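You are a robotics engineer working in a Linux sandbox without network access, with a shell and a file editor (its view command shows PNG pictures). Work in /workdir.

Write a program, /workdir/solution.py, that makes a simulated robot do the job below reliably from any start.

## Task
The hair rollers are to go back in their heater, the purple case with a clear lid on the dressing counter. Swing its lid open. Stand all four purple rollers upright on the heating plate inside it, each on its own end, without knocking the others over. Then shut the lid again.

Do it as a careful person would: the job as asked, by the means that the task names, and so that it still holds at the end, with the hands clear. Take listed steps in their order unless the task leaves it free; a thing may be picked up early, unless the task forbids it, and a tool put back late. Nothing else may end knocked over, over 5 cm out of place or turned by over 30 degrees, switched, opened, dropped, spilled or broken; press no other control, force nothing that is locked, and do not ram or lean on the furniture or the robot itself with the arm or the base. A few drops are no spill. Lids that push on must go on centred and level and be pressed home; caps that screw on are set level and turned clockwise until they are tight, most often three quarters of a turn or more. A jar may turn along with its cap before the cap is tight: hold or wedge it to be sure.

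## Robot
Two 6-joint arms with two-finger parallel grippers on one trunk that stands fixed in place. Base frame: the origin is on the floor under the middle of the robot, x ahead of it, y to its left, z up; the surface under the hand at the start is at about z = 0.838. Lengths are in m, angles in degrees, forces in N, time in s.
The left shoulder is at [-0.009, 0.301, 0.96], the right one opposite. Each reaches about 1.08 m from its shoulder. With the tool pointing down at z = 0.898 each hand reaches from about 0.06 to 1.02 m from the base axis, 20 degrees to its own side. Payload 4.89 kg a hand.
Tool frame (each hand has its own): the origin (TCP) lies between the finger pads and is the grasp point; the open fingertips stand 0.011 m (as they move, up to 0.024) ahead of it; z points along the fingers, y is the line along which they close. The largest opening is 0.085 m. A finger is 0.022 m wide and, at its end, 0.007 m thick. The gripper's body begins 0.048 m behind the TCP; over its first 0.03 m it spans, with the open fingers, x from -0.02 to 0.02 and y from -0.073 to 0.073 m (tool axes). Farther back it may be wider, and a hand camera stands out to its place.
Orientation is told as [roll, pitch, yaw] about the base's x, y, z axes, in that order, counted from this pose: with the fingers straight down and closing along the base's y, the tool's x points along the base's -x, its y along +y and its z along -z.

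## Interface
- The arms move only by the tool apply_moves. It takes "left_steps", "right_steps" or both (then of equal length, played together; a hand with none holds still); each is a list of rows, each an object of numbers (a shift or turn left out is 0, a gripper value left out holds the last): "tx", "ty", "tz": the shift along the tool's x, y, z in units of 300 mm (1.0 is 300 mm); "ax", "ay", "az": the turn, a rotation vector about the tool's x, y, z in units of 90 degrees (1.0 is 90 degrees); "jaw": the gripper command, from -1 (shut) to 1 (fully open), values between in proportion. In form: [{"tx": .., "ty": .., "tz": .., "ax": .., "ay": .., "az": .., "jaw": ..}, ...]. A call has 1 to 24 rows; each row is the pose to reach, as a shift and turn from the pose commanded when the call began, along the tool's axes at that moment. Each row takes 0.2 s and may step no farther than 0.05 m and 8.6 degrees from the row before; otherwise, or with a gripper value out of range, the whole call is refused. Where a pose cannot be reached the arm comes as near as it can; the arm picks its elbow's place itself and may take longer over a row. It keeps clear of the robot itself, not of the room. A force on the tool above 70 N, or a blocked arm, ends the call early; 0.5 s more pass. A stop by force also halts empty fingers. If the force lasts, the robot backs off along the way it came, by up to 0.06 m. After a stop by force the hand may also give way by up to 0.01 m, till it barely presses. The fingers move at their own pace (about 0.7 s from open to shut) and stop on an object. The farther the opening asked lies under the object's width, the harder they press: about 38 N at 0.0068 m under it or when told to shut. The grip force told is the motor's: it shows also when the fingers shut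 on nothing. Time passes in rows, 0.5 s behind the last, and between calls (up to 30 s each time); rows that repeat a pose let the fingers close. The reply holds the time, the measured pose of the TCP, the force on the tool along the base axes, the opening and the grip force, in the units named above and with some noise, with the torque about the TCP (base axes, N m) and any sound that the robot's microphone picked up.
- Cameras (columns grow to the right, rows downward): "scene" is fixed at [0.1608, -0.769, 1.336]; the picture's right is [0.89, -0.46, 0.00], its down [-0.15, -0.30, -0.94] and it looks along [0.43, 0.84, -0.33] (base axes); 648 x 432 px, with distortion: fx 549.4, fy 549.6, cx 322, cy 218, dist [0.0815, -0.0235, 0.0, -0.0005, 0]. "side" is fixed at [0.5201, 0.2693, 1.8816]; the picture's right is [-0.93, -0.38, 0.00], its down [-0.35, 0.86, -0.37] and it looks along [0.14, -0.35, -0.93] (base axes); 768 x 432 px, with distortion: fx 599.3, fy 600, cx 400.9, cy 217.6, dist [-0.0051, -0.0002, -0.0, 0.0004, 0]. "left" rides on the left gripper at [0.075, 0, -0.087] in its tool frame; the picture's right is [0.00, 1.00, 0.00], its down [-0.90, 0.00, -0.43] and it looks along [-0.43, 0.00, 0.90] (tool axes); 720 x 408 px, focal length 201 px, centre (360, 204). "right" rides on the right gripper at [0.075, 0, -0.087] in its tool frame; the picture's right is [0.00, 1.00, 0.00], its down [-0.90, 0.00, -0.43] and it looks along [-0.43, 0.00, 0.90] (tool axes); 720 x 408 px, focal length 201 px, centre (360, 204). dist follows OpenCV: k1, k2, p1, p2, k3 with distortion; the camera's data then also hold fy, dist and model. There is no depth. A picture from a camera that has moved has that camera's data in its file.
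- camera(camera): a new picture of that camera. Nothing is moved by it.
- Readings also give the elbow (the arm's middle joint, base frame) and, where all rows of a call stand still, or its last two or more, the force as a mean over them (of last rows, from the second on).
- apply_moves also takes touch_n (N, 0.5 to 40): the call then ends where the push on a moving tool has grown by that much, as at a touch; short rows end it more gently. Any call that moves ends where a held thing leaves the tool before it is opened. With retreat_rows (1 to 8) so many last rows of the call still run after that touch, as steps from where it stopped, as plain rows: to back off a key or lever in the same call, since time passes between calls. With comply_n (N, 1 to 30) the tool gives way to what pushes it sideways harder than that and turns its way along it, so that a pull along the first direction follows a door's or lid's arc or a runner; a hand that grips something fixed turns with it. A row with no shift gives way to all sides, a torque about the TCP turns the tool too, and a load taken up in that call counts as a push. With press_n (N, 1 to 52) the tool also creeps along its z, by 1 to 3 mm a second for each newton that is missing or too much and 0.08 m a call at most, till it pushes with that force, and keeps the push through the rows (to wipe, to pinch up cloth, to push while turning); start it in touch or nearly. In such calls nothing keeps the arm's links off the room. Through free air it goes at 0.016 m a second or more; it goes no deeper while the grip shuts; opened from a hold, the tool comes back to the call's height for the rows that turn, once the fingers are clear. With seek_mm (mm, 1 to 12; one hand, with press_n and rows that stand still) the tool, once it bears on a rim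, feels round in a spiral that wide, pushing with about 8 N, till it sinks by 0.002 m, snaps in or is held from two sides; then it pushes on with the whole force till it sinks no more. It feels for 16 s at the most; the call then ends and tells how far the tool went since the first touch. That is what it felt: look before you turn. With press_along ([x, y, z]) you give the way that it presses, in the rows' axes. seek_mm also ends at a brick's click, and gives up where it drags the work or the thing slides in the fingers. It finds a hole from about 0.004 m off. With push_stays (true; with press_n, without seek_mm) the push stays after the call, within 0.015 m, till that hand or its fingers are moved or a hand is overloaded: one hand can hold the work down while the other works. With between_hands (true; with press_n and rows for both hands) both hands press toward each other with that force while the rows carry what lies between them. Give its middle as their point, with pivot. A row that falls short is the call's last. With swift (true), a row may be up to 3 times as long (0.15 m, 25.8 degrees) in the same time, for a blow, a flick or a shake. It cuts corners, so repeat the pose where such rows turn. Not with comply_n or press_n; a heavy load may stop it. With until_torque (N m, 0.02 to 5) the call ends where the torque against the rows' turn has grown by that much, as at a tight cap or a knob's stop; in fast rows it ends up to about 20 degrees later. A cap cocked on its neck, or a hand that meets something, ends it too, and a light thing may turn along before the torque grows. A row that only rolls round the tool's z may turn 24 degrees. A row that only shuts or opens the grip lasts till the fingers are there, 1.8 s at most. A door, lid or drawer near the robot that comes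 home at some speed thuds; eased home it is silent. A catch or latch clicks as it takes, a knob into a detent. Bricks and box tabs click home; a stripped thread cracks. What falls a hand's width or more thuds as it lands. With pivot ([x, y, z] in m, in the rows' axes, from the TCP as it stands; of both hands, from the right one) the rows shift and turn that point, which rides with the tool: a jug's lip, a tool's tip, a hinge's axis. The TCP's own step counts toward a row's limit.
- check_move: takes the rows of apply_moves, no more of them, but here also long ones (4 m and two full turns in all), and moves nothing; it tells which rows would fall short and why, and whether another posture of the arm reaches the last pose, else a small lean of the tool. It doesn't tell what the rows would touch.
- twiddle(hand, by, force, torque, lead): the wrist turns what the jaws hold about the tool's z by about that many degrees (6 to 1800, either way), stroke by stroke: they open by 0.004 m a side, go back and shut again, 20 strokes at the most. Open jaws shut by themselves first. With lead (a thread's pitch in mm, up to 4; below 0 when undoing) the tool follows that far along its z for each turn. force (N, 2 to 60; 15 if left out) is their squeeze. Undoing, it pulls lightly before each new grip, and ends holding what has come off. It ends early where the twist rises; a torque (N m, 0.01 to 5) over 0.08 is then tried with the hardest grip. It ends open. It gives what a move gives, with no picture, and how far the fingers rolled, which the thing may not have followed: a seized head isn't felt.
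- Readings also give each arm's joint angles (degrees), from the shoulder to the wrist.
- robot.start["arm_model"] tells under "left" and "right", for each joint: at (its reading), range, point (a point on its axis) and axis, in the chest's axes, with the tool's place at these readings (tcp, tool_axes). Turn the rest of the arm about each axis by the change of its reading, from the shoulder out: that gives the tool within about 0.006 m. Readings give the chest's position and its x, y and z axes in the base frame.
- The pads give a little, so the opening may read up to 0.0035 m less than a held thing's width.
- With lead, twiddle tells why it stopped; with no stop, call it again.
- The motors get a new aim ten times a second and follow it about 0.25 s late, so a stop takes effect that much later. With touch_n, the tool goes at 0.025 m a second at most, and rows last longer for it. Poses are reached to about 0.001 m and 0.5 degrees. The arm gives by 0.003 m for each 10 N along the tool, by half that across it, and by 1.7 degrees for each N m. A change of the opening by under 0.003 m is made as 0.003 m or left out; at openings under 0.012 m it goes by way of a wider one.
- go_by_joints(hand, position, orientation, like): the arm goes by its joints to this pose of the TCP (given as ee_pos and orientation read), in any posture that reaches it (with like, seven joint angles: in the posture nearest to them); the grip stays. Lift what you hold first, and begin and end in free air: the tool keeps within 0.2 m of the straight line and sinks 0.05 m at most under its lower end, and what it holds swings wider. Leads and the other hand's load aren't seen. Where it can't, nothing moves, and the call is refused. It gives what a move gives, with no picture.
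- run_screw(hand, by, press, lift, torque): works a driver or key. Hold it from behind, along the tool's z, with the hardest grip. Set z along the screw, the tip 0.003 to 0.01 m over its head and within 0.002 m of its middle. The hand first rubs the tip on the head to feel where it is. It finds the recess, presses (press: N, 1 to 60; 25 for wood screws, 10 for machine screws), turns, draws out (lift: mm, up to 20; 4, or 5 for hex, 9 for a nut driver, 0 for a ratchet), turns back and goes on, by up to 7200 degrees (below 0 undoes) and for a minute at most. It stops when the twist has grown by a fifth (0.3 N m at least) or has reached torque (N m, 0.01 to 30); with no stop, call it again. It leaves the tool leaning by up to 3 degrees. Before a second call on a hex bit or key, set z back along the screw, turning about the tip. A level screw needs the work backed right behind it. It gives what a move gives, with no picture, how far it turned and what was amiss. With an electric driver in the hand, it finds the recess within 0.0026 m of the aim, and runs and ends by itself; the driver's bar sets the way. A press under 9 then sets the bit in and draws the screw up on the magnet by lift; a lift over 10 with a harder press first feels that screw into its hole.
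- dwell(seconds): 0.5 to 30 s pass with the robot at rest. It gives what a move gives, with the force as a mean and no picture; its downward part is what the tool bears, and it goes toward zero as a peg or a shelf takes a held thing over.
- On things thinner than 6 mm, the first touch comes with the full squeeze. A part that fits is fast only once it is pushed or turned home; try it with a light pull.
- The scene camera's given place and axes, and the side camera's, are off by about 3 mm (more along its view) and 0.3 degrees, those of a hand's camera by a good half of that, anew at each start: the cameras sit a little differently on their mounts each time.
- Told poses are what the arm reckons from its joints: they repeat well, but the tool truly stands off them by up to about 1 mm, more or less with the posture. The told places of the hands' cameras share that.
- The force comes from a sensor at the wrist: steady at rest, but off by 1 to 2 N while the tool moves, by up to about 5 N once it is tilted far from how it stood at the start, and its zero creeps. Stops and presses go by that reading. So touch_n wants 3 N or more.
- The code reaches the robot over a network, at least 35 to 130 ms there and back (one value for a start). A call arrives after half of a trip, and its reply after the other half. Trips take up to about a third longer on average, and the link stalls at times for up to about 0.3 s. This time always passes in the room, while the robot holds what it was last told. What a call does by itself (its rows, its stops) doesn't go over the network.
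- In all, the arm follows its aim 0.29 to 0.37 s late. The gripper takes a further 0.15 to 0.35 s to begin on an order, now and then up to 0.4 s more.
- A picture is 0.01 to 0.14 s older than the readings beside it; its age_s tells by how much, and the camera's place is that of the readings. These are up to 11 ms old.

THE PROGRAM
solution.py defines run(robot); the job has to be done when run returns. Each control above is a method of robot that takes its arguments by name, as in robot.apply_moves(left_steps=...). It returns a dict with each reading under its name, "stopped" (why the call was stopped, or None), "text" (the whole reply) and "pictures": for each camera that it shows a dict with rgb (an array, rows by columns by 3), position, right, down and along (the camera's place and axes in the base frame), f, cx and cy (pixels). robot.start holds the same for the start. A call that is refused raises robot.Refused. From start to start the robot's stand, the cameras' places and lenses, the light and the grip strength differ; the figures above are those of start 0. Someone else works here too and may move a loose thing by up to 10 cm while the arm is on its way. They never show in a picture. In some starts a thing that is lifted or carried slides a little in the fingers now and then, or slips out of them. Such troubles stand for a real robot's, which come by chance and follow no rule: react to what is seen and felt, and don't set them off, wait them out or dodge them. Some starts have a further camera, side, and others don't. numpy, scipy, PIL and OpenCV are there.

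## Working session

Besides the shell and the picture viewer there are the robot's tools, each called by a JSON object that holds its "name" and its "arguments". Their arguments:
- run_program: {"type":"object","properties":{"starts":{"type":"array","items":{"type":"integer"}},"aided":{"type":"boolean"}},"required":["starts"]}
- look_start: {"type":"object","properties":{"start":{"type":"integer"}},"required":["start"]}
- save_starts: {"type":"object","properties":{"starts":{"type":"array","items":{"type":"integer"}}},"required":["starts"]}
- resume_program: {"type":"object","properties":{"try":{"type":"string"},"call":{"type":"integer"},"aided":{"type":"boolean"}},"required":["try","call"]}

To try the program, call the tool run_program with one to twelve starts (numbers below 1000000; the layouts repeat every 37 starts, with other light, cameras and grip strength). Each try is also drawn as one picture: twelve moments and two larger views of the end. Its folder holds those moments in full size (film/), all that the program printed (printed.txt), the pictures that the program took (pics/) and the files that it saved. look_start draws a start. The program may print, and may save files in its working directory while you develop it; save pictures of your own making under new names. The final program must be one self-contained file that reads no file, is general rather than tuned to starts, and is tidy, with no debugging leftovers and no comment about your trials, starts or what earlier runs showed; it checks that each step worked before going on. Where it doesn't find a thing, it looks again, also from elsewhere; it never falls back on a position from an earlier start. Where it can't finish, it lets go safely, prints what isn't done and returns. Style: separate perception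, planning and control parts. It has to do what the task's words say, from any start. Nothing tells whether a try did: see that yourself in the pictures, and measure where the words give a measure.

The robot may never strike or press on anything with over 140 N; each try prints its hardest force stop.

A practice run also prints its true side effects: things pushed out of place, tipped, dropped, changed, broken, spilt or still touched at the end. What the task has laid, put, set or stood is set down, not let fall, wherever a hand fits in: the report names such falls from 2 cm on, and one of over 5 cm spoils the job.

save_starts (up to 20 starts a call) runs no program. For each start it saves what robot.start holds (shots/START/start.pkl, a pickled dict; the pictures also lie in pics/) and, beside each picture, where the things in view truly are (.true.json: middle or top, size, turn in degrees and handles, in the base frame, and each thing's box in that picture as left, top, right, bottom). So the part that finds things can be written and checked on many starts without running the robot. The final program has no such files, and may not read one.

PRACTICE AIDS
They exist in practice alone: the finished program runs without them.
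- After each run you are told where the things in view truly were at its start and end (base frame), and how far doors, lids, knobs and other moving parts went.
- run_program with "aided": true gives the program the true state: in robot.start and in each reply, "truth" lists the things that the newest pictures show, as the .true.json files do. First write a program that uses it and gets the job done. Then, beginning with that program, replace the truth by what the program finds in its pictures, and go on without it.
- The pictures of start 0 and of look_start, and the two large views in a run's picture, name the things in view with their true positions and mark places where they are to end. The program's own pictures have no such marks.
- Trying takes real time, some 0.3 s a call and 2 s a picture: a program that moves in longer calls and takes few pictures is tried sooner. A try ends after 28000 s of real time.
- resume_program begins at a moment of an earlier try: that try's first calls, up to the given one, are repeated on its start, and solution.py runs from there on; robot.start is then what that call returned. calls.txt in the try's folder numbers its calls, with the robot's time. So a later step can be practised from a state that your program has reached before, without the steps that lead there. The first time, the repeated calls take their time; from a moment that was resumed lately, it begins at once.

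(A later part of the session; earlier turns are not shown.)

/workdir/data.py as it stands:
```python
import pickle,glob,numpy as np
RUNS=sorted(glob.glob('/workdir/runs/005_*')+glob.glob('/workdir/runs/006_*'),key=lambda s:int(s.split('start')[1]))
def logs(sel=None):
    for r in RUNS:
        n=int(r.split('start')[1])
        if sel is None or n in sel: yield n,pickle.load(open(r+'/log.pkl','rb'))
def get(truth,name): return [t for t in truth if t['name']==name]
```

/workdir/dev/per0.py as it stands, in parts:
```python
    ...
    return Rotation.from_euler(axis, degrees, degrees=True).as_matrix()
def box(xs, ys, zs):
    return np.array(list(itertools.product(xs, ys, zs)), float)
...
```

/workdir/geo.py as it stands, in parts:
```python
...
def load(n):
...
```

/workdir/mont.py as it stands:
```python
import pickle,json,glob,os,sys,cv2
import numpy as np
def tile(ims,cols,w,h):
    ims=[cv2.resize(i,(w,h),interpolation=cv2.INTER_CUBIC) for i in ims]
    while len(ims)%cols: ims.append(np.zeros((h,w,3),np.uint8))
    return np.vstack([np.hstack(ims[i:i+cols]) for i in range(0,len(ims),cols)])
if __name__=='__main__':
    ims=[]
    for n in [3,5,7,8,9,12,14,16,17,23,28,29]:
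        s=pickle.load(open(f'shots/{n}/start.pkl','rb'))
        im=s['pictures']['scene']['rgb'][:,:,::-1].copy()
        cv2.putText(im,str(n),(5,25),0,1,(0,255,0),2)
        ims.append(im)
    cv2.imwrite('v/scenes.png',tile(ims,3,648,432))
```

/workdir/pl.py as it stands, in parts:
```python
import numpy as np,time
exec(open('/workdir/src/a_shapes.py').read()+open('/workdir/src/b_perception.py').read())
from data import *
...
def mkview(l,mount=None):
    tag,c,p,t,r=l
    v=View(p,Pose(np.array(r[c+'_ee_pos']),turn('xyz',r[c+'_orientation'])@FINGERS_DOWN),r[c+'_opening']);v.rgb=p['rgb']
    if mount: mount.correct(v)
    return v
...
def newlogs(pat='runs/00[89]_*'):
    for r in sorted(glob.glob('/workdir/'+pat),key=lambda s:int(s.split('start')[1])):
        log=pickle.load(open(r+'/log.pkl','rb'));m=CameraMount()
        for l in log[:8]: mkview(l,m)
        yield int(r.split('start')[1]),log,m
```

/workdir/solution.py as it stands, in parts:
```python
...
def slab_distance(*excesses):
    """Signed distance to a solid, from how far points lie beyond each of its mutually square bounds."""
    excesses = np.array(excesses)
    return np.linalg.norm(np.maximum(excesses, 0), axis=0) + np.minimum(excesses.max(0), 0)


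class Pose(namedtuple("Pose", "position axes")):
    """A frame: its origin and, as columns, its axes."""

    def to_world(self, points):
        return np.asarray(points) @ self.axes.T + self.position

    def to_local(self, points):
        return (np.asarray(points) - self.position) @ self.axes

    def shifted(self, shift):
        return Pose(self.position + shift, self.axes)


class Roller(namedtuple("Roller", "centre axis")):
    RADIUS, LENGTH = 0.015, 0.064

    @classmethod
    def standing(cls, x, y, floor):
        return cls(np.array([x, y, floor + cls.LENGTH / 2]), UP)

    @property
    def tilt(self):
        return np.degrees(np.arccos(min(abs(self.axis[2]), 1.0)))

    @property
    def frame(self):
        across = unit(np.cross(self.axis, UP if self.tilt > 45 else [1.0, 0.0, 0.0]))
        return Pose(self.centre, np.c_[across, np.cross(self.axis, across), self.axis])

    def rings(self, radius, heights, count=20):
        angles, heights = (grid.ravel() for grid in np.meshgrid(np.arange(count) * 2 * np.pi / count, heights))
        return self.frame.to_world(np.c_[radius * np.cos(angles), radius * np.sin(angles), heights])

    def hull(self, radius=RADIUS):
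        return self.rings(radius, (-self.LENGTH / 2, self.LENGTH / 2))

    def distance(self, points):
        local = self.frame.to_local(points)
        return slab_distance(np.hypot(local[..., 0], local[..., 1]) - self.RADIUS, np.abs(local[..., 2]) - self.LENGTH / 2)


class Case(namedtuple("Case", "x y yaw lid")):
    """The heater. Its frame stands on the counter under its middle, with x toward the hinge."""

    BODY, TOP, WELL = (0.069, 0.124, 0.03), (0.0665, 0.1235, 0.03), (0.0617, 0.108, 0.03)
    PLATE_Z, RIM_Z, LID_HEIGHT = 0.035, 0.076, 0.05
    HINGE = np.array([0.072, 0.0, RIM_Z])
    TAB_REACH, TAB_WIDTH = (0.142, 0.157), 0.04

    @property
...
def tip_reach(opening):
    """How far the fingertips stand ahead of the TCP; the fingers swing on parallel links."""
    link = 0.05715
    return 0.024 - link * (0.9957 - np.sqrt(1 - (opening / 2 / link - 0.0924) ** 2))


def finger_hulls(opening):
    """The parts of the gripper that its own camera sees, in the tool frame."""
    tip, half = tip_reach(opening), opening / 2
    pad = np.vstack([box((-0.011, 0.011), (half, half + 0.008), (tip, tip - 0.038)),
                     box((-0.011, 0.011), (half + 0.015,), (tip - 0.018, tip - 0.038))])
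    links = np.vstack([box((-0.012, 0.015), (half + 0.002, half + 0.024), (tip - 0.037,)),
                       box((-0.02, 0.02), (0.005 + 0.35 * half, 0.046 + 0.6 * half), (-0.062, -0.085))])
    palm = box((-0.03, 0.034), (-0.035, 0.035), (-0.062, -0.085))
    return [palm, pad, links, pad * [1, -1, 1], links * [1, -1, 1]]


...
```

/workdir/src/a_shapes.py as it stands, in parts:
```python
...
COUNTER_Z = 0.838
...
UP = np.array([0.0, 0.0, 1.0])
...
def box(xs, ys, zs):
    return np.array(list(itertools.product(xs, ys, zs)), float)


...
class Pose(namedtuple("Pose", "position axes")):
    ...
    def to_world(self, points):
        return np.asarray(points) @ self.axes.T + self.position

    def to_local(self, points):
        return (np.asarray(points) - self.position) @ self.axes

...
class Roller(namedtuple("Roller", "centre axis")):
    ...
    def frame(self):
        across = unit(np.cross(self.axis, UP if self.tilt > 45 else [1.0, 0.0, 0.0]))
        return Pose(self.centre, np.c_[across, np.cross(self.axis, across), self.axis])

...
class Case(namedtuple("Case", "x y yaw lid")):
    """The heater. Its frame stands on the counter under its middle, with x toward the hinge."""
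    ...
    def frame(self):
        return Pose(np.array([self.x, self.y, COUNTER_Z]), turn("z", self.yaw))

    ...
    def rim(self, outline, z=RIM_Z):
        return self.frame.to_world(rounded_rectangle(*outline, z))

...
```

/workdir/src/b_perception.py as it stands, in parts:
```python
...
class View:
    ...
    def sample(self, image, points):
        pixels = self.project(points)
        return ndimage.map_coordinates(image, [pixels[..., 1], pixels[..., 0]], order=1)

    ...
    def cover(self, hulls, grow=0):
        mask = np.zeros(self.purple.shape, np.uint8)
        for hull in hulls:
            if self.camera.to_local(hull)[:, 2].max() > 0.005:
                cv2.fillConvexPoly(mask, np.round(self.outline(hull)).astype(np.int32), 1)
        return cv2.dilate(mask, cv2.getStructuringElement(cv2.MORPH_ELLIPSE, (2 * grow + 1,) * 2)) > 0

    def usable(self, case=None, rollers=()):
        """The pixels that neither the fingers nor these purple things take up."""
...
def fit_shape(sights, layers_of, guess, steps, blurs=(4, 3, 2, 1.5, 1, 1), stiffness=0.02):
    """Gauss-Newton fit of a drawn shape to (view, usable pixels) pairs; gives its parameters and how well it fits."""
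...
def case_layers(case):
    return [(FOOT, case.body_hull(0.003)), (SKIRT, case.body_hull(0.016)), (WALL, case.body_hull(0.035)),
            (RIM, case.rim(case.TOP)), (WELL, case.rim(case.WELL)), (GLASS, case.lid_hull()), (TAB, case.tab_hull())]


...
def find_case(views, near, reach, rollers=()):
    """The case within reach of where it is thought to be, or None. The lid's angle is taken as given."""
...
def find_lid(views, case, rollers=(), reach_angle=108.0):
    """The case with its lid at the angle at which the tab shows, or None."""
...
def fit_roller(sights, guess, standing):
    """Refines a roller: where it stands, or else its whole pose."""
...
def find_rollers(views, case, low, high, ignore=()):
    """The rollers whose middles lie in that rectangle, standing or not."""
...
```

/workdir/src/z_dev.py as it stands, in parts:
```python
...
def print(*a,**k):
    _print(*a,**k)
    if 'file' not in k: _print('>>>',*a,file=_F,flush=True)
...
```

View /workdir/v/c.png

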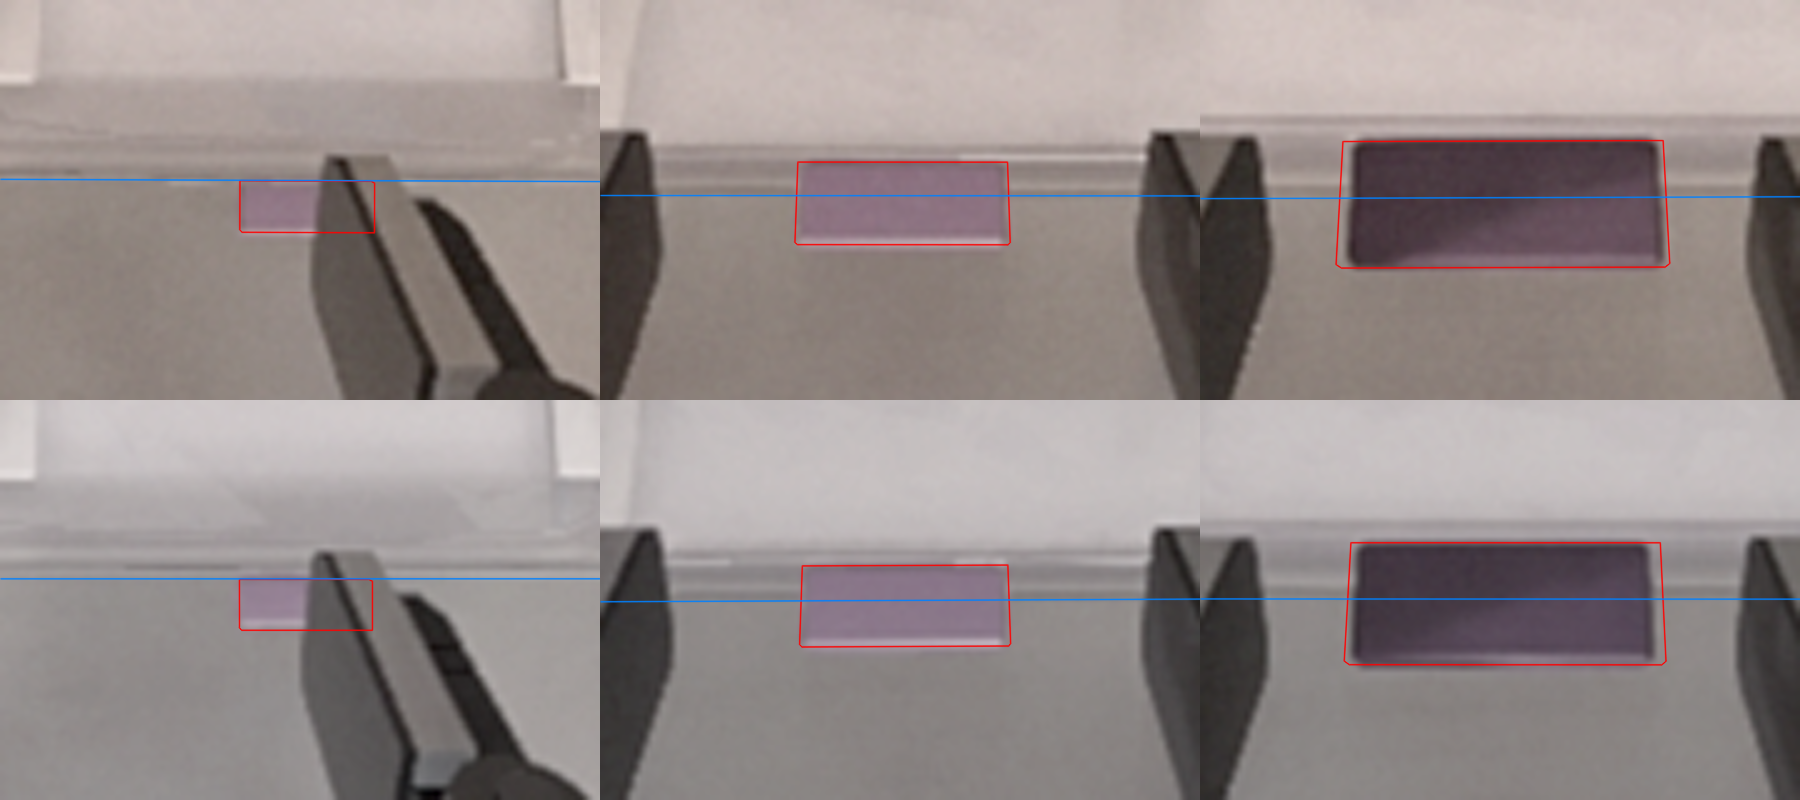

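```bash
cd /workdir && cat > t30.py <<'E'
from pl import *
out={}
def rec(k,v): out.setdefault(k,[]).append(v)
for n,log,m in newlogs():
    V=lambda i:mkview(log[i],m)
    for name,idx,lid in [('shut',(0,1),0),('open0',(6,7),99.5),('open4',(38,39),99.5),('end',(46,47),0)]:
        vs=[V(i) for i in idx];g=Case(vs[0].tool.position[0]+0.065,vs[0].tool.position[1]-0.045,0,lid)
        c=find_case(vs,g,0.1).thing
        sights=[(v,v.usable()&~v.cover([c.rim((0.048,0.095,0.02))])) for v in vs]
        val,q=fit_shape(sights,lambda v:[(l,h+v[3]*UP) for l,h in case_layers(Case(*v[:3],lid))],[*c[:3],0.004],(0.001,0.001,0.5,0.001))
        rec(name+' dz,dx,dy',[val[3]*1000,(val[0]-c.x)*1000,(val[1]-c.y)*1000,q])
        if name=='shut':
            r=find_case([V(2)],c,0.13);rec('standoff shut',[(r.thing.x-c.x)*1000,(r.thing.y-c.y)*1000,r.thing.yaw-c.yaw,r.quality] if r else [np.nan]*4)
            l=find_lid(vs,c._replace(lid=0),reach_angle=45);rec('lid shut',[l.lid if l else np.nan])
        if name=='open4':
            ins=[r for r in find_rollers(vs,c,c.rim(c.BODY).min(0),c.rim(c.BODY).max(0))];c4=c
            r=find_case([V(42)],c,0.13,ins);rec('standoff open',[(r.thing.x-c.x)*1000,(r.thing.y-c.y)*1000,r.thing.yaw-c.yaw,r.quality] if r else [np.nan]*4)
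            l=find_lid(vs,c._replace(lid=0),ins,reach_angle=45);rec('lid open false',[l.lid if l else np.nan])
            l=find_lid(vs,c._replace(lid=0),reach_angle=45);rec('lid open false unmasked',[l.lid if l else np.nan])
        if name=='end':
            ins2=[Roller(c.frame.to_world(c4.frame.to_local(r.centre)),UP) for r in ins]
            l=find_lid(vs,c._replace(lid=0),ins2,reach_angle=45);rec('lid end',[l.lid if l else np.nan])
            for k,r in enumerate(ins2):
                f=fit_roller([(v,v.usable(c,ins2[:k]+ins2[k+1:])) for v in vs],r,True);rec('through',[f.quality,np.linalg.norm(f.thing.centre-r.centre)*1000])
            e=[V(0),V(1)];c0=find_case(e,c,0.1).thing
            for k,r in enumerate(ins2):
                r=Roller(c0.frame.to_world(c.frame.to_local(r.centre)),UP)
                f=fit_roller([(v,v.usable(c0)) for v in e],r,True);rec('through empty',[f.quality,np.linalg.norm(f.thing.centre-r.centre)*1000])
import warnings;warnings.simplefilter('ignore')
for k,v in out.items(): print(k,'mean',np.nanmean(v,0),'sd',np.nanstd(v,0),'min',np.nanmin(v,0),'max',np.nanmax(v,0),'nan',np.isnan(v)[:,0].sum(),'/',len(v))
E
time python3 t30.py
```

```text
shut dz,dx,dy mean [-1.17  0.46 -0.04  0.83] sd [0.77 0.31 0.05 0.01] min [-2.98 -0.51 -0.15  0.8 ] max [1.03 1.13 0.02 0.86] nan 0 / 20
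standoff shut mean [ 1.5  -0.05  0.66  0.9 ] sd [0.58 0.19 0.32 0.01] min [ 0.09 -0.5   0.17  0.89] max [2.4  0.27 1.38 0.92] nan 0 / 20
lid shut mean [-0.41] sd [0.08] min [-0.62] max [-0.27] nan 0 / 20
open0 dz,dx,dy mean [-0.14 -0.03 -0.    0.92] sd [0.73 0.34 0.04 0.01] min [-1.51 -1.17 -0.1   0.91] max [2.17 0.52 0.08 0.93] nan 0 / 20
open4 dz,dx,dy mean [-0.31  0.08  0.01  0.85] sd [0.78 0.37 0.06 0.01] min [-1.69 -1.07 -0.17  0.83] max [2.14 0.72 0.18 0.86] nan 0 / 20
standoff open mean [ 0.8  -0.31 -0.1   0.95] sd [0.59 0.37 0.11 0.01] min [-0.27 -1.17 -0.31  0.91] max [2.05 0.24 0.18 0.96] nan 0 / 20
lid open false mean [nan] sd [nan] min [nan] max [nan] nan 20 / 20
lid open false unmasked mean [nan] sd [nan] min [nan] max [nan] nan 20 / 20
end dz,dx,dy mean [-1.13  0.41 -0.01  0.78] sd [0.96 0.37 0.06 0.01] min [-2.71 -0.59 -0.14  0.76] max [1.48 1.11 0.12 0.8 ] nan 0 / 20
lid end mean [-0.64] sd [0.16] min [-0.99] max [-0.41] nan 0 / 20
through mean [0.76 0.92] sd [0.1  0.53] min [0.52 0.14] max [0.89 2.59] nan 0 / 80
through empty mean [0.01 0.44] sd [0.01 0.5 ] min [0. 0.] max [0.05 1.86] nan 0 / 80
real	2m9.287s
user	3m34.997s
sys	0m2.198s
```

```bash
cd /workdir && cat > t31.py <<'E'
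from pl import *
ims=[]
for n,log,m in newlogs():
    if n not in (14,17,19,2903,48211,402559,571920,918273): continue
    vs=[mkview(log[i],m) for i in (8,9)]
    mid=(vs[0].camera.position+vs[1].camera.position)/2
    xs,ys=mid[0]+np.arange(-0.15,0.22,0.002),mid[1]+np.arange(-0.3,0.3,0.002)
    P=box(xs,ys,[COUNTER_Z]).reshape(len(xs),len(ys),3)
    blur=lambda a,s:cv2.GaussianBlur(a,(0,0),s)
    g=[v.sample(np.log(v.grey+5),P) for v in vs]
    g=[blur(a,0.8)-blur(a,3) for a in g]
    ncc=2*blur(g[0]*g[1],4)/(blur(g[0]**2+g[1]**2,4)+1e-5)
    seen=np.min([v.sample(v.clear.astype(np.float32),P) for v in vs],0)>0.5
    room=ndimage.distance_transform_edt(np.pad((ncc>0.4)&seen,1))[1:-1,1:-1]*0.002
    rgb=np.dstack([vs[0].sample(vs[0].rgb[...,k],P) for k in (2,1,0)])
    ims+= [rgb,cv2.applyColorMap((np.clip(ncc,0,1)*255).astype(np.uint8),cv2.COLORMAP_JET),cv2.applyColorMap((np.clip(room/0.1,0,1)*255).astype(np.uint8),cv2.COLORMAP_JET)]
    print(n,np.median(ncc[20:120]),room.max())
cv2.imwrite('v/c.png',tile(ims,6,300,185))
E
python3 t31.py; python3 - <<'E'
import pickle
s=pickle.load(open('/workdir/shots/0/start.pkl','rb'));print(s['arm_model']['right']['range'],s['arm_model']['right']['at']);print(s.keys())
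E
```

```text
14 0.88048136 0.09486832980505137
17 0.81142235 0.09176055797563569
19 0.8413962 0.08802272433866155
2903 0.81664014 0.09234717104492157
48211 0.8179683 0.08944271909999159
402559 0.85837525 0.09391485505499117
571920 0.8153449 0.09899494936611666
918273 0.8623458 0.08856635930193812
[[-170.0, 170.0], [-95.0, 112.0], [0.0, 0.0], [2.0, 164.0], [-66.0, 273.0], [-170.0, 170.0], [-175.0, 175.0]] [13.92, -8.52, 0.0, 85.44, 77.11, 89.94, 13.84]
dict_keys(['stopped', 'text', 'clock', 'left_ee_pos', 'left_orientation', 'left_force', 'left_ft_torque', 'left_opening', 'left_finger_force', 'left_joint angles', 'left_elbow', 'right_ee_pos', 'right_orientation', 'right_force', 'right_ft_torque', 'right_opening', 'right_finger_force', 'right_joint angles', 'right_elbow', 'chest position', 'chest axes', 'pictures', 'arm_model'])
```

View /workdir/v/c.png

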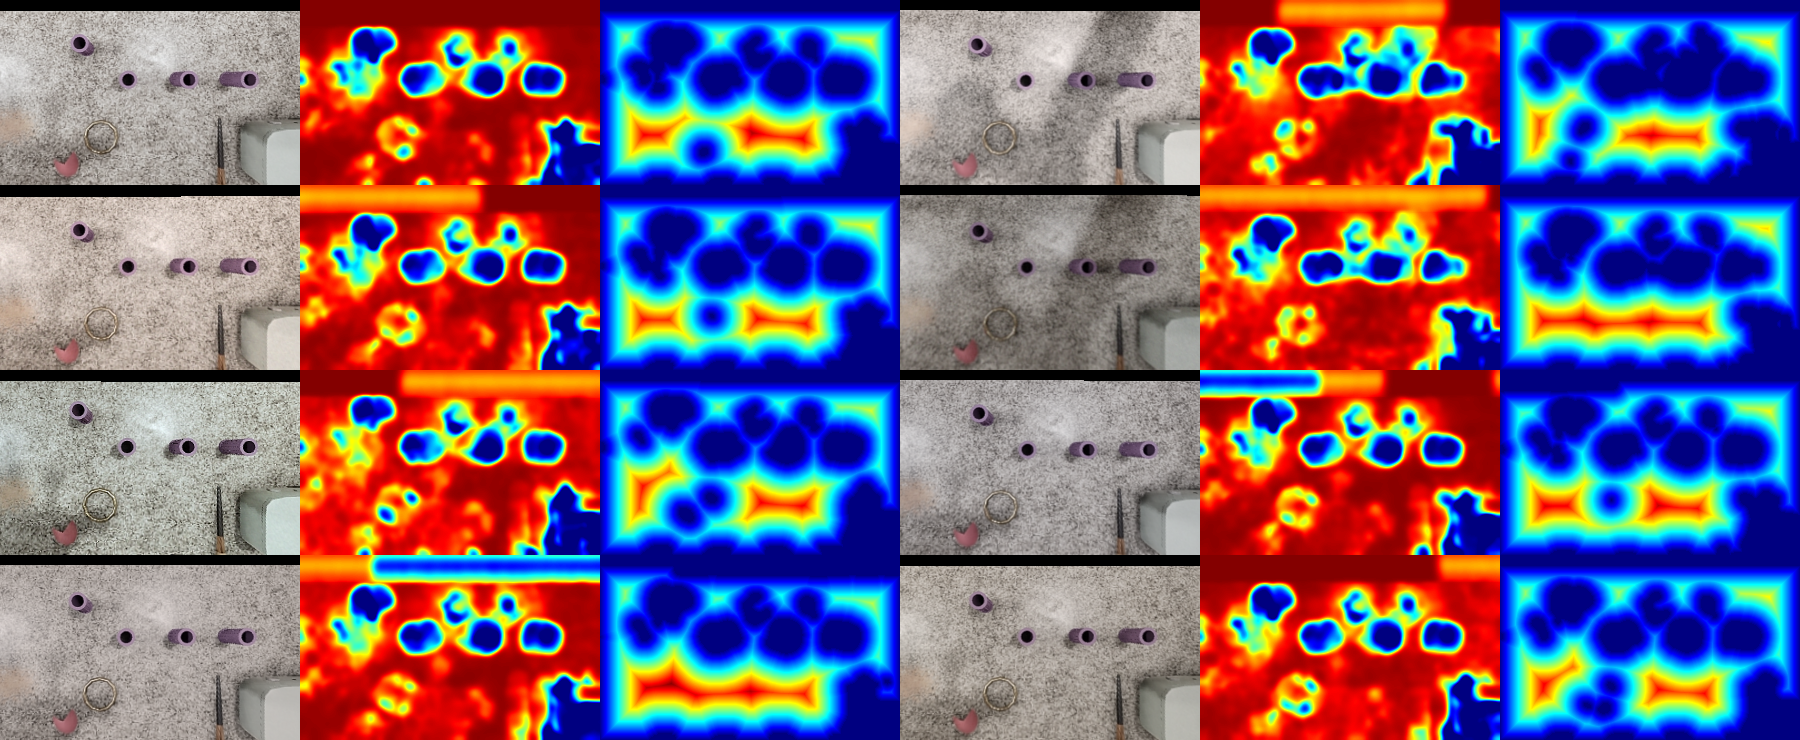

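```bash
cd /workdir && cp -r src src_v1 && cat > src/a_shapes.py <<'E'
"""Puts the four hair rollers back into their heater: opens the lid, stands them on the plate, shuts the lid.

Lengths are in metres and angles in degrees, in the robot's base frame unless a name says otherwise.
The file has five parts: shapes, perception, planning, control and the job that ties them together.
"""
import itertools
from collections import namedtuple

import cv2
import numpy as np
from scipy import ndimage
from scipy.spatial.transform import Rotation

# ======================================================================================================================
# Shapes: the things and the hand
# ======================================================================================================================

COUNTER_Z = 0.838
ROLLER_COUNT = 4
UP = np.array([0.0, 0.0, 1.0])
FINGERS_DOWN = np.diag([-1.0, 1.0, -1.0])
FULL_OPENING = 0.085
READY_OPENING = 0.06


def turn(axes, degrees):
    return Rotation.from_euler(axes, degrees, degrees=True).as_matrix()


def unit(vector):
    return vector / np.linalg.norm(vector)


def gap(point, other):
    return np.linalg.norm(point - other)


def box(xs, ys, zs):
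    return np.array(list(itertools.product(xs, ys, zs)), float)


def rounded_rectangle(half_x, half_y, radius, z):
    angles = np.radians(np.concatenate([start + np.linspace(0, 90, 7) for start in (0, 90, 180, 270)]))
    centres = np.repeat([(1, 1), (-1, 1), (-1, -1), (1, -1)], 7, axis=0) * [half_x - radius, half_y - radius]
    return np.c_[centres + radius * np.c_[np.cos(angles), np.sin(angles)], np.full(len(angles), z)]


def slab_distance(*excesses):
    """Signed distance to a solid, from how far points lie beyond each of its mutually square bounds."""
    excesses = np.array(excesses)
    return np.linalg.norm(np.maximum(excesses, 0), axis=0) + np.minimum(excesses.max(0), 0)


class Pose(namedtuple("Pose", "position axes")):
    """A frame: its origin and, as columns, its axes."""

    def to_world(self, points):
        return np.asarray(points) @ self.axes.T + self.position

    def to_local(self, points):
        return (np.asarray(points) - self.position) @ self.axes

    def shifted(self, shift):
        return Pose(self.position + shift, self.axes)

    def at_least(self, height):
        """Raised, if need be, to that height over the counter."""
        return self.shifted(max(COUNTER_Z + height - self.position[2], 0) * UP)

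    def turn_to(self, other):
        """The rotation vector, in this frame's axes, that leads to the other frame's orientation."""
        return Rotation.from_matrix(self.axes.T @ other.axes).as_rotvec(degrees=True)


class Roller(namedtuple("Roller", "centre axis")):
    RADIUS, LENGTH = 0.015, 0.064

    @classmethod
    def standing(cls, foot):
        return cls(foot + cls.LENGTH / 2 * UP, UP)

    @classmethod
    def lying(cls, foot, heading):
        return cls(foot + cls.RADIUS * UP, unit(heading * [1, 1, 0]))

    @property
    def tilt(self):
        return np.degrees(np.arccos(min(abs(self.axis[2]), 1.0)))

    @property
    def upright(self):
        return self.tilt < 0.1

    @property
    def frame(self):
        across = unit(np.cross(self.axis, [1.0, 0.0, 0.0] if self.upright else UP))
        return Pose(self.centre, np.c_[across, np.cross(self.axis, across), self.axis])

    def relative_to(self, frame):
        return Roller(frame.to_local(self.centre), self.axis @ frame.axes)

    def riding_on(self, frame):
        return Roller(frame.to_world(self.centre), frame.axes @ self.axis)

    def rings(self, radius, heights, count=20):
        angles, heights = (grid.ravel() for grid in np.meshgrid(np.arange(count) * 2 * np.pi / count, heights))
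        return self.frame.to_world(np.c_[radius * np.cos(angles), radius * np.sin(angles), heights])

    def hull(self, radius=RADIUS):
        return self.rings(radius, (-self.LENGTH / 2, self.LENGTH / 2))

    def distance(self, points):
        x, y, z = self.frame.to_local(points).T
        return slab_distance(np.hypot(x, y) - self.RADIUS, np.abs(z) - self.LENGTH / 2)


class Case(namedtuple("Case", "x y yaw lid")):
    """The heater and the angle of its lid. Its frame stands on the counter under its middle, x toward the hinge."""

    # Outlines from above: half depth, half width, corner radius.
    BODY, TOP, WELL = (0.069, 0.124, 0.03), (0.0665, 0.1235, 0.03), (0.0617, 0.108, 0.03)
    PLATE_Z, RIM_Z, LID_HEIGHT = 0.035, 0.076, 0.05
    HINGE = np.array([0.072, 0.0, RIM_Z])
    TAB_REACH, TAB_WIDTH = (0.142, 0.157), 0.04
    SHELF_X, SHELF_Z = 0.055, 0.38

    @property
    def frame(self):
        return Pose(np.array([self.x, self.y, COUNTER_Z]), turn("z", self.yaw))

    @property
    def lid_frame(self):
        return Pose(self.frame.to_world(self.HINGE), self.frame.axes @ turn("y", self.lid))

    def rim(self, outline, z=RIM_Z):
        return self.frame.to_world(rounded_rectangle(*outline, z))

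    def body_hull(self, bottom=0.0):
        return np.vstack([self.rim(self.TOP), self.rim(self.BODY, self.RIM_Z - 0.006), self.rim(self.BODY, bottom)])

    def lid_hull(self):
        shell = np.vstack([rounded_rectangle(*self.BODY, z) for z in (0.0, self.LID_HEIGHT)])
        return self.lid_frame.to_world(shell - [self.HINGE[0], 0, 0])

    def tab_hull(self):
        half = self.TAB_WIDTH / 2
        return self.lid_frame.to_world(box(np.negative(self.TAB_REACH), (-half, half), (0.002, 0.006)))

    def outside(self, outline, points):
        """How far the points lie outside that outline (negative inside)."""
        half_x, half_y, radius = outline
        x, y, _ = np.abs(self.frame.to_local(points)).T
        return slab_distance(x - half_x + radius, y - half_y + radius) - radius

    def distance(self, points):
        """From the points to the walls, the lid's shell, or the shelf over the back of the case."""
        x, _, z = self.frame.to_local(points).T
        within_walls = np.maximum(self.outside(self.BODY, points), -self.outside(self.WELL, points))
        as_if_shut = self.frame.to_world(self.lid_frame.to_local(points) + self.HINGE)
        rise, beside = as_if_shut[:, 2] - COUNTER_Z - self.RIM_Z, self.outside(self.BODY, as_if_shut)
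        shell = np.minimum(slab_distance(np.abs(beside), np.abs(rise - self.LID_HEIGHT / 2) - self.LID_HEIGHT / 2),
                           slab_distance(beside, np.abs(rise - self.LID_HEIGHT)))
        return np.min([slab_distance(within_walls, z - self.RIM_Z), shell - 0.005,
                       slab_distance(self.SHELF_X - x, self.SHELF_Z - z)], axis=0)

    def holds(self, roller):
        return self.outside(self.BODY, roller.centre) < 0

    def floor_under(self, points):
        """The points, moved down to the plate or the counter."""
        heights = COUNTER_Z + self.PLATE_Z * (self.outside(self.BODY, points) < 0)
        return points * [1, 1, 0] + np.multiply.outer(heights, UP)


def tip_reach(opening):
    """How far the fingertips stand ahead of the TCP; the fingers swing on parallel links."""
    link = 0.05715
    return 0.024 - link * (0.9957 - np.sqrt(1 - (opening / 2 / link - 0.0924) ** 2))


def finger_hulls(opening):
    """The parts of the gripper that its own camera sees, in the tool frame."""
    tip, half = tip_reach(opening), opening / 2
    pad = np.vstack([box((-0.011, 0.011), (half, half + 0.008), (tip, tip - 0.038)),
                     box((-0.011, 0.011), (half + 0.015,), (tip - 0.018, tip - 0.038))])
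    links = np.vstack([box((-0.012, 0.015), (half + 0.002, half + 0.024), (tip - 0.037,)),
                       box((-0.02, 0.02), (0.005 + 0.35 * half, 0.046 + 0.6 * half), (-0.062, -0.085))])
    palm = box((-0.03, 0.034), (-0.035, 0.035), (-0.062, -0.085))
    return [palm, pad, links, pad * [1, -1, 1], links * [1, -1, 1]]


def hand_points(opening):
    """Points all over the fingers, the gripper's body, its camera and the wrist, in the tool frame."""
    tip, half = tip_reach(opening), opening / 2
    finger = np.vstack([box(np.linspace(-0.011, 0.011, 4), (half, half + 0.007), np.linspace(tip, tip - 0.0375, 5)),
                        box((-0.007, 0.007), [half + 0.014], (tip - 0.015, tip - 0.026)),
                        box((-0.014, 0, 0.014), (half + 0.01, half + 0.024), (tip - 0.04, tip - 0.05)),
                        box((-0.02, 0, 0.02), np.linspace(0, 0.05 + 0.55 * half, 6), (-0.05, -0.075))])
    body = box(np.linspace(-0.05, 0.038, 6), np.linspace(-0.038, 0.038, 5), (-0.087, -0.12, -0.16))
    camera = box(np.linspace(0.05, 0.097, 4), np.linspace(-0.03, 0.03, 5), (-0.087, -0.117))
    wrist = [rounded_rectangle(0.055, 0.055, 0.055, z)[::3] for z in (-0.2, -0.25, -0.3)]
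    return np.vstack([finger, finger * [1, -1, 1], body, camera, *wrist])


E
cat > src/b_perception.py <<'E'
# ======================================================================================================================
# Perception: the shapes are fitted to the purple parts of the hand cameras' pictures
# ======================================================================================================================

PURPLE = 0.09
# Layers of a drawing. GLASS is a bit that is added to whatever shows through the lid.
FOOT, SKIRT, WALL, RIM, WELL, TAB, ROLLER, GLASS = range(1, 9)

Match = namedtuple("Match", "thing quality")


def purpleness(rgb):
    """About 0.2 on the rollers and the case and about 0 on grey, pink or blue things, whatever the light."""
    image = cv2.GaussianBlur(rgb.astype(np.float32), (0, 0), 0.8)
    sample = image[::4, ::4].reshape(-1, 3)
    lit = sample[(sample.mean(1) > 60) & (sample.max(1) < 245)]
    if len(lit) > 100:
        image *= np.median(lit.mean(1, keepdims=True) / np.maximum(lit, 1), axis=0)
    red, green, blue = cv2.split(image)
    off_hue = np.maximum(np.abs(red - blue + 5) - 15, 0)
    chroma = (red + blue) / 2 - green - 1.5 * off_hue
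    return np.clip(chroma / (11 * np.sqrt((red + green + blue) / 3 + 8)), 0, 0.22)


def without_bores(purple):
    """Fills in the small dark holes that rollers show when they are seen end on."""
    mask = purple > PURPLE
    holes, _ = ndimage.label(ndimage.binary_fill_holes(mask) & ~mask)
    small = np.bincount(holes.ravel()) < 400
    return np.where(small[holes], 2 * PURPLE, purple)


class View:
    """A hand camera's picture, with the pose and the opening of that hand."""

    def __init__(self, picture, tool, opening):
        self.tool, self.opening = tool, opening
        self.camera = Pose(np.array(picture["position"]),
                           np.array([picture[name] for name in ("right", "down", "along")]).T)
        self.focal, self.middle = picture["f"], np.array([picture["cx"], picture["cy"]]) - 0.5
        self.grey = cv2.GaussianBlur(picture["rgb"].astype(np.float32).mean(2), (0, 0), 0.8)
        self.purple = purpleness(picture["rgb"])
        self.clear = ~self.cover([tool.to_world(hull) for hull in finger_hulls(opening)], grow=4)

    def project(self, points):
        local = self.camera.to_local(points)
        return self.middle + self.focal * local[..., :2] / np.maximum(local[..., 2:], 0.005)

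    def sample(self, image, points):
        pixels = self.project(points)
        return ndimage.map_coordinates(image, [pixels[..., 1], pixels[..., 0]], order=1)

    def outline(self, hull):
        return cv2.convexHull(np.clip(self.project(hull), -4000, 4000).astype(np.float32))[:, 0]

    def cover(self, hulls, grow=0):
        mask = np.zeros(self.purple.shape, np.uint8)
        for hull in hulls:
            if self.camera.to_local(hull)[:, 2].max() > 0.005:
                cv2.fillConvexPoly(mask, np.round(self.outline(hull)).astype(np.int32), 1)
        return cv2.dilate(mask, cv2.getStructuringElement(cv2.MORPH_ELLIPSE, (2 * grow + 1,) * 2)) > 0

    def usable(self, case=None, rollers=()):
        """The pixels that neither the hand nor these purple things take up."""
        taken = self.cover([roller.hull() for roller in rollers], grow=2)
        if case:
            well = ndimage.binary_erosion(self.cover([case.rim(case.WELL)]), iterations=3, border_value=1)
            taken |= self.cover([case.body_hull()], grow=3) & ~well | self.cover([case.tab_hull()], grow=3)
        return self.clear & ~taken


class CameraMount:
    """Learns, from the outline of the finger pads, how far a hand camera sits off its told place."""

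    OFFSETS = box(*[np.arange(-0.007, 0.0071, 0.001)] * 3)

    def __init__(self):
        self.contrast, self.pictures = np.zeros(len(self.OFFSETS)), 0

    def correct(self, view):
        if abs(view.opening - READY_OPENING) < 0.002 and self.pictures < 8:
            self.learn(view)
        if self.pictures:
            weights = np.exp(3 * (self.contrast - self.contrast.max()) / self.pictures)
            view.camera = view.camera.shifted(view.tool.axes @ (weights @ self.OFFSETS) / weights.sum())

    def learn(self, view):
        tip, half = tip_reach(view.opening) - 0.0005, view.opening / 2
        edges = [(box(np.linspace(-0.009, 0.009, 12), [half], [tip]), (0, -1, 0)),
                 (box([-0.011], [half], tip - np.linspace(0.003, 0.033, 12)), (-1, -1, 0)),
                 (box([0.011], half + np.linspace(0.0003, 0.0025, 3), [tip]), (0, 0, 1))]

        def brightness(points):
            return view.sample(view.grey, view.tool.to_world(points - self.OFFSETS[:, None]))

        steps = np.hstack([brightness((points + np.multiply(outward, 0.0006)) * mirror)
                           - brightness((points - np.multiply(outward, 0.0006)) * mirror)
                           for points, outward in edges for mirror in ([1, 1, 1], [1, -1, 1])])
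        contrast = (steps / np.sqrt(np.abs(steps) + 10)).mean(1)
        if contrast.max() > 3.5:
            self.contrast += contrast
            self.pictures += 1


class Patch:
    """The part of a view around a thing, in which the thing is drawn and compared with the picture."""

    FINE, MARGIN = 3, 12

    def __init__(self, view, usable, layers):
        pixels = np.vstack([view.project(hull) for label, hull in layers if label != GLASS])
        self.view = view
        self.low, high = (np.clip(corner, 0, usable.shape[::-1]).astype(int)
                          for corner in (pixels.min(0) - self.MARGIN, pixels.max(0) + self.MARGIN))
        window = np.s_[self.low[1]:high[1], self.low[0]:high[0]]
        self.purple, self.weight = view.purple[window], usable[window].astype(np.float32)

    def labels(self, layers):
        canvas = np.zeros(np.multiply(self.purple.shape, self.FINE), np.uint8)
        for label, hull in layers:
            corners = np.round(((self.view.outline(hull) - self.low + 0.5) * self.FINE - 0.5) * 16).astype(np.int32)
            if label == GLASS:
                canvas |= cv2.fillConvexPoly(np.zeros_like(canvas), corners, GLASS, shift=4)
            else:
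                cv2.fillConvexPoly(canvas, corners, label, shift=4)
        return canvas

    def soften(self, image, blur):
        return cv2.GaussianBlur(image * self.weight, (0, 0), blur).ravel()

    def draw(self, labels, levels, blur):
        image = cv2.resize(levels[labels], self.purple.shape[::-1], interpolation=cv2.INTER_AREA)
        return self.soften(cv2.GaussianBlur(image, (0, 0), 1.0), blur)

    def compare(self, layers, blur, variants=()):
        """What the drawing leaves unexplained when each layer is given the purpleness that suits it best,
        and how the drawing changes within each pair of variants."""
        labels, seen = self.labels(layers), self.soften(self.purple, blur)
        present = np.flatnonzero(np.bincount(labels[::2, ::2].ravel()))
        areas = np.array([self.draw(labels, row, blur) for row in np.eye(16, dtype=np.float32)[present]])
        to_levels = np.linalg.solve(areas @ areas.T + 0.5 * np.eye(len(present)), areas).astype(np.float32)
        levels = np.zeros(16, np.float32)
        levels[present] = to_levels @ seen
        slopes = np.array([self.draw(self.labels(more), levels, blur) - self.draw(self.labels(less), levels, blur)
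                           for more, less in variants]).reshape(len(variants), len(seen)) / 2
        return seen - levels[present] @ areas, slopes - slopes @ to_levels.T @ areas


def fit_shape(sights, layers_of, guess, steps, blurs=(4, 3, 2, 1.5, 1, 1), stiffness=0.02):
    """Gauss-Newton fit of a drawn shape to sights, which are pairs of a view and its usable pixels.
    Gives the shape's parameters and the share of the pictures' contrast that it explains."""
    guess, steps = np.array(guess, float), np.array(steps, float)
    patches = [Patch(view, usable, layers_of(guess)) for view, usable in sights]
    patches = [patch for patch in patches if patch.weight.sum() > 100]
    values = guess
    for blur in blurs:
        normal, pull = stiffness ** 2 * np.eye(len(guess)), stiffness ** 2 * (guess - values) / steps
        variants = [(layers_of(values + step), layers_of(values - step)) for step in np.diag(steps)]
        for patch in patches:
            rest, slopes = patch.compare(layers_of(values), blur, variants)
            trusted = slopes / (1 + (rest / 0.06) ** 2)
            normal, pull = normal + trusted @ slopes.T, pull + trusted @ rest
        values = values + steps * np.clip(np.linalg.solve(normal, pull), -8, 8)
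    misfit = spread = 1e-6
    for patch in patches:
        misfit += np.sum(patch.compare(layers_of(values), 1.0)[0] ** 2)
        spread += np.sum(patch.soften(patch.purple - np.average(patch.purple, weights=patch.weight), 1.0) ** 2)
    return values, 1 - misfit / spread


def case_layers(case):
    return [(FOOT, case.body_hull(0.003)), (SKIRT, case.body_hull(0.016)), (WALL, case.body_hull(0.035)),
            (RIM, case.rim(case.TOP)), (WELL, case.rim(case.WELL)), (GLASS, case.lid_hull()), (TAB, case.tab_hull())]


def roller_layers(roller, core):
    """The pins make the core look thinner or thicker with the background; the ends are a little wider."""
    end = roller.LENGTH / 2
    flanges = [roller.rings(max(core, 0.0143), (side * end, side * (end - 0.003))) for side in (1, -1)]
    return [(ROLLER, hull) for hull in (roller.hull(core), *flanges)]


def find_case(views, near, reach, rollers=()):
    """The case within reach of where it is thought to be, or None. The lid's angle is taken as given."""
    front = -Case.BODY[0]
    purple = np.vstack([box([front], np.linspace(-0.09, 0.09, 7), (0.025, 0.045, 0.065)),
                        rounded_rectangle(0.065, 0.116, 0.03, Case.RIM_Z)[::2],
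                        box(np.linspace(-0.03, 0.03, 4), (-0.116, 0.116), [Case.RIM_Z])])
    plain = np.vstack([box([front - 0.02], np.linspace(-0.09, 0.09, 7), [0.0]),
                       box(np.linspace(-0.06, 0.06, 5), (-0.15, 0.15), [Case.RIM_Z]),
                       box((-0.03, 0.0, 0.03), np.linspace(-0.08, 0.08, 4), [Case.RIM_Z])])
    sights = [(view, view.usable(rollers=rollers)) for view in views]
    votes = [(view, cv2.GaussianBlur((np.minimum(view.purple, 0.1) - 0.04) * usable, (0, 0), 2))
             for view, usable in sights]
    spread, yaws = np.arange(-reach, reach + 0.001, 0.01), near.yaw + np.arange(-30, 31, 7.5)
    places = box(near.x + spread, near.y + spread, [COUNTER_Z])

    def support(points):
        return sum(view.sample(vote, places[:, None] + points).mean(1) for view, vote in votes)

    scores = np.array([support(purple @ turn("z", yaw).T) - support(plain @ turn("z", yaw).T) / 2 for yaw in yaws])
    for _ in range(3):
        turned, place = np.unravel_index(scores.argmax(), scores.shape)
        if scores[turned, place] < 0.015:
            break
        guess = Case(*places[place, :2], yaws[turned], near.lid)
        contents = guess.rim((0.048, 0.095, 0.02))
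        values, quality = fit_shape([(view, usable & ~view.cover([contents])) for view, usable in sights],
                                    lambda v: case_layers(Case(*v, near.lid)), guess[:3], (0.001, 0.001, 0.5))
        if quality > 0.6:
            return Case(*values, near.lid)
        scores[:, np.linalg.norm(places - places[place], axis=1) < 0.06] = 0
    return None


def find_lid(views, case, lowest, highest, rollers=()):
    """The lid's angle, if its purple tab shows within that range of angles; else None."""
    reach = np.linspace(*case.TAB_REACH, 5)[1:-1]
    strips = [box(-reach, ys, [0.004]) for ys in (np.linspace(-0.016, 0.016, 5), (-0.03, -0.026), (0.026, 0.03))]
    images = [(view, view.purple * view.clear) for view in views]

    def contrast(angle):
        frame = case._replace(lid=angle).lid_frame
        return min(on_tab - max(beside) for on_tab, *beside in
                   ([view.sample(image, frame.to_world(strip)).mean() for strip in strips] for view, image in images))

    def case_of(values):
        x, y, _ = case.frame.to_world([0, values[1], 0])
        return Case(x, y, case.yaw, values[0])

    best = max(np.arange(max(lowest, 0.0), highest), key=contrast)
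    if contrast(best) < 0.03:
        return None
    tab = case_of([best, 0]).tab_hull()
    sights = [(view, view.usable(rollers=rollers) & view.cover([tab], grow=10)) for view in views]
    values, _ = fit_shape(sights, lambda v: case_layers(case_of(v)), [best, 0], [0.5, 0.001], blurs=(2, 1.5, 1, 1))
    return max(values[0], 0.0)


def fit_roller(views, case, guess, others, free=False):
    """Refines where the roller is and which way it heads; if free, also its height and its tilt."""
    count = 6 if free else 3 if guess.upright else 4

    def roller_of(values):
        _, x, y, swing, z, dip = np.pad(values, (0, 6 - count))
        return Roller(guess.centre + [x, y, z], unit(guess.frame.axes @ [swing, dip, 1.0]))

    values, quality = fit_shape([(view, view.usable(case, others)) for view in views],
                                lambda v: roller_layers(roller_of(v), 0.014 + np.clip(v[0], -0.002, 0.002)),
                                np.zeros(count), [0.0004, 0.001, 0.001, 0.04, 0.001, 0.04][:count])
    return Match(roller_of(values), quality)


def guess_roller(views, case, feet, others):
    """The roller, standing or lying at one of these places, for which the most purple speaks, or None."""
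    votes = [(view, np.clip((without_bores(view.purple) - PURPLE) / 0.03, -2, 1) * view.usable(case, others))
             for view in views]

    def support(centres, points):
        return np.mean([view.sample(vote, centres[:, None] + points).mean(1) for view, vote in votes], axis=0)

    origin, best = np.zeros(3), Match(None, 0.3)
    for roller in [Roller.standing(origin)] + [Roller.lying(origin, turn("z", yaw)[:, 0]) for yaw in range(0, 180, 15)]:
        body = roller.rings(0.011, np.linspace(-0.027, 0.027, 5), count=6)
        likely = feet[support(feet, roller.centre[None]) >= 0]
        likely = likely[support(likely, body[::4]) > 0]
        scores = support(likely, body) + 0.1 * roller.upright
        if len(scores) and scores.max() > best.quality:
            best = Match(roller._replace(centre=roller.centre + likely[scores.argmax()]), scores.max())
    return best.thing


def settle_roller(views, case, guess, others):
    """The roller near the guess: standing or lying flat, unless another pose explains the pictures clearly better."""
    free = fit_roller(views, case, guess, others, free=True)
    foot = case.floor_under(free.thing.centre)
    at_rest = Roller.standing(foot) if free.thing.tilt < 45 else Roller.lying(foot, free.thing.axis)
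    differs = abs(free.thing.tilt - at_rest.tilt) > 12 or gap(free.thing.centre, at_rest.centre) > 0.006
    resting = fit_roller(views, case, at_rest, others)
    return free if differs and 1 - free.quality < 0.7 * (1 - resting.quality) else resting


def find_rollers(views, case, middle, half_sizes, known=()):
    """The rollers, besides the known ones, whose middles lie in that rectangle."""
    places = box(*(at + np.arange(-half, half, 0.004) for at, half in zip(middle, half_sizes)), [0.0])
    places = places[(case.outside(case.BODY, places) > 0.01) | (case.outside(case.WELL, places) < -0.01)]
    candidates, found = [], []
    for _ in range(ROLLER_COUNT + 2):
        guess = guess_roller(views, case, case.floor_under(places), [*known, *candidates])
        if guess is None:
            break
        candidates.append(fit_roller(views, case, guess, [*known, *candidates], free=not guess.upright).thing)
    for index, candidate in enumerate(candidates):
        match = settle_roller(views, case, candidate, [*known, *without(candidates, candidate)])
        candidates[index] = match.thing
        if match.quality > 0.7:
            found.append(match.thing)
    return found


def find_again(views, case, roller, others, least_quality=0.6):
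    """The roller, placed more exactly, if it is still where it was; else None."""
    match = fit_roller(views, case, roller, others)
    return match.thing if match.quality > least_quality and gap(match.thing.centre, roller.centre) < 0.006 else None


def find_held_roller(view, case, held, others):
    """The roller between the fingers, in the tool frame; it can have slid along the pads or turned between them."""
    def roller_of(values):
        return Roller(held.centre + [values[0], 0, values[1]], turn("y", values[2]) @ held.axis)

    values, quality = fit_shape([(view, view.usable(case, others))],
                                lambda v: roller_layers(roller_of(v).riding_on(view.tool), 0.0131),
                                np.zeros(3), (0.001, 0.001, 1.5), stiffness=0.05)
    return Match(roller_of(values), quality)


E
python3 - <<'E'
p='/workdir/src/a_shapes.py';s=open(p).read()
s=s.replace('''def box(xs, ys, zs):''','''def without(things, one):
    return [thing for thing in things if thing is not one]


def box(xs, ys, zs):''',1);open(p,'w').write(s)
E
```

```text
(no output)
```

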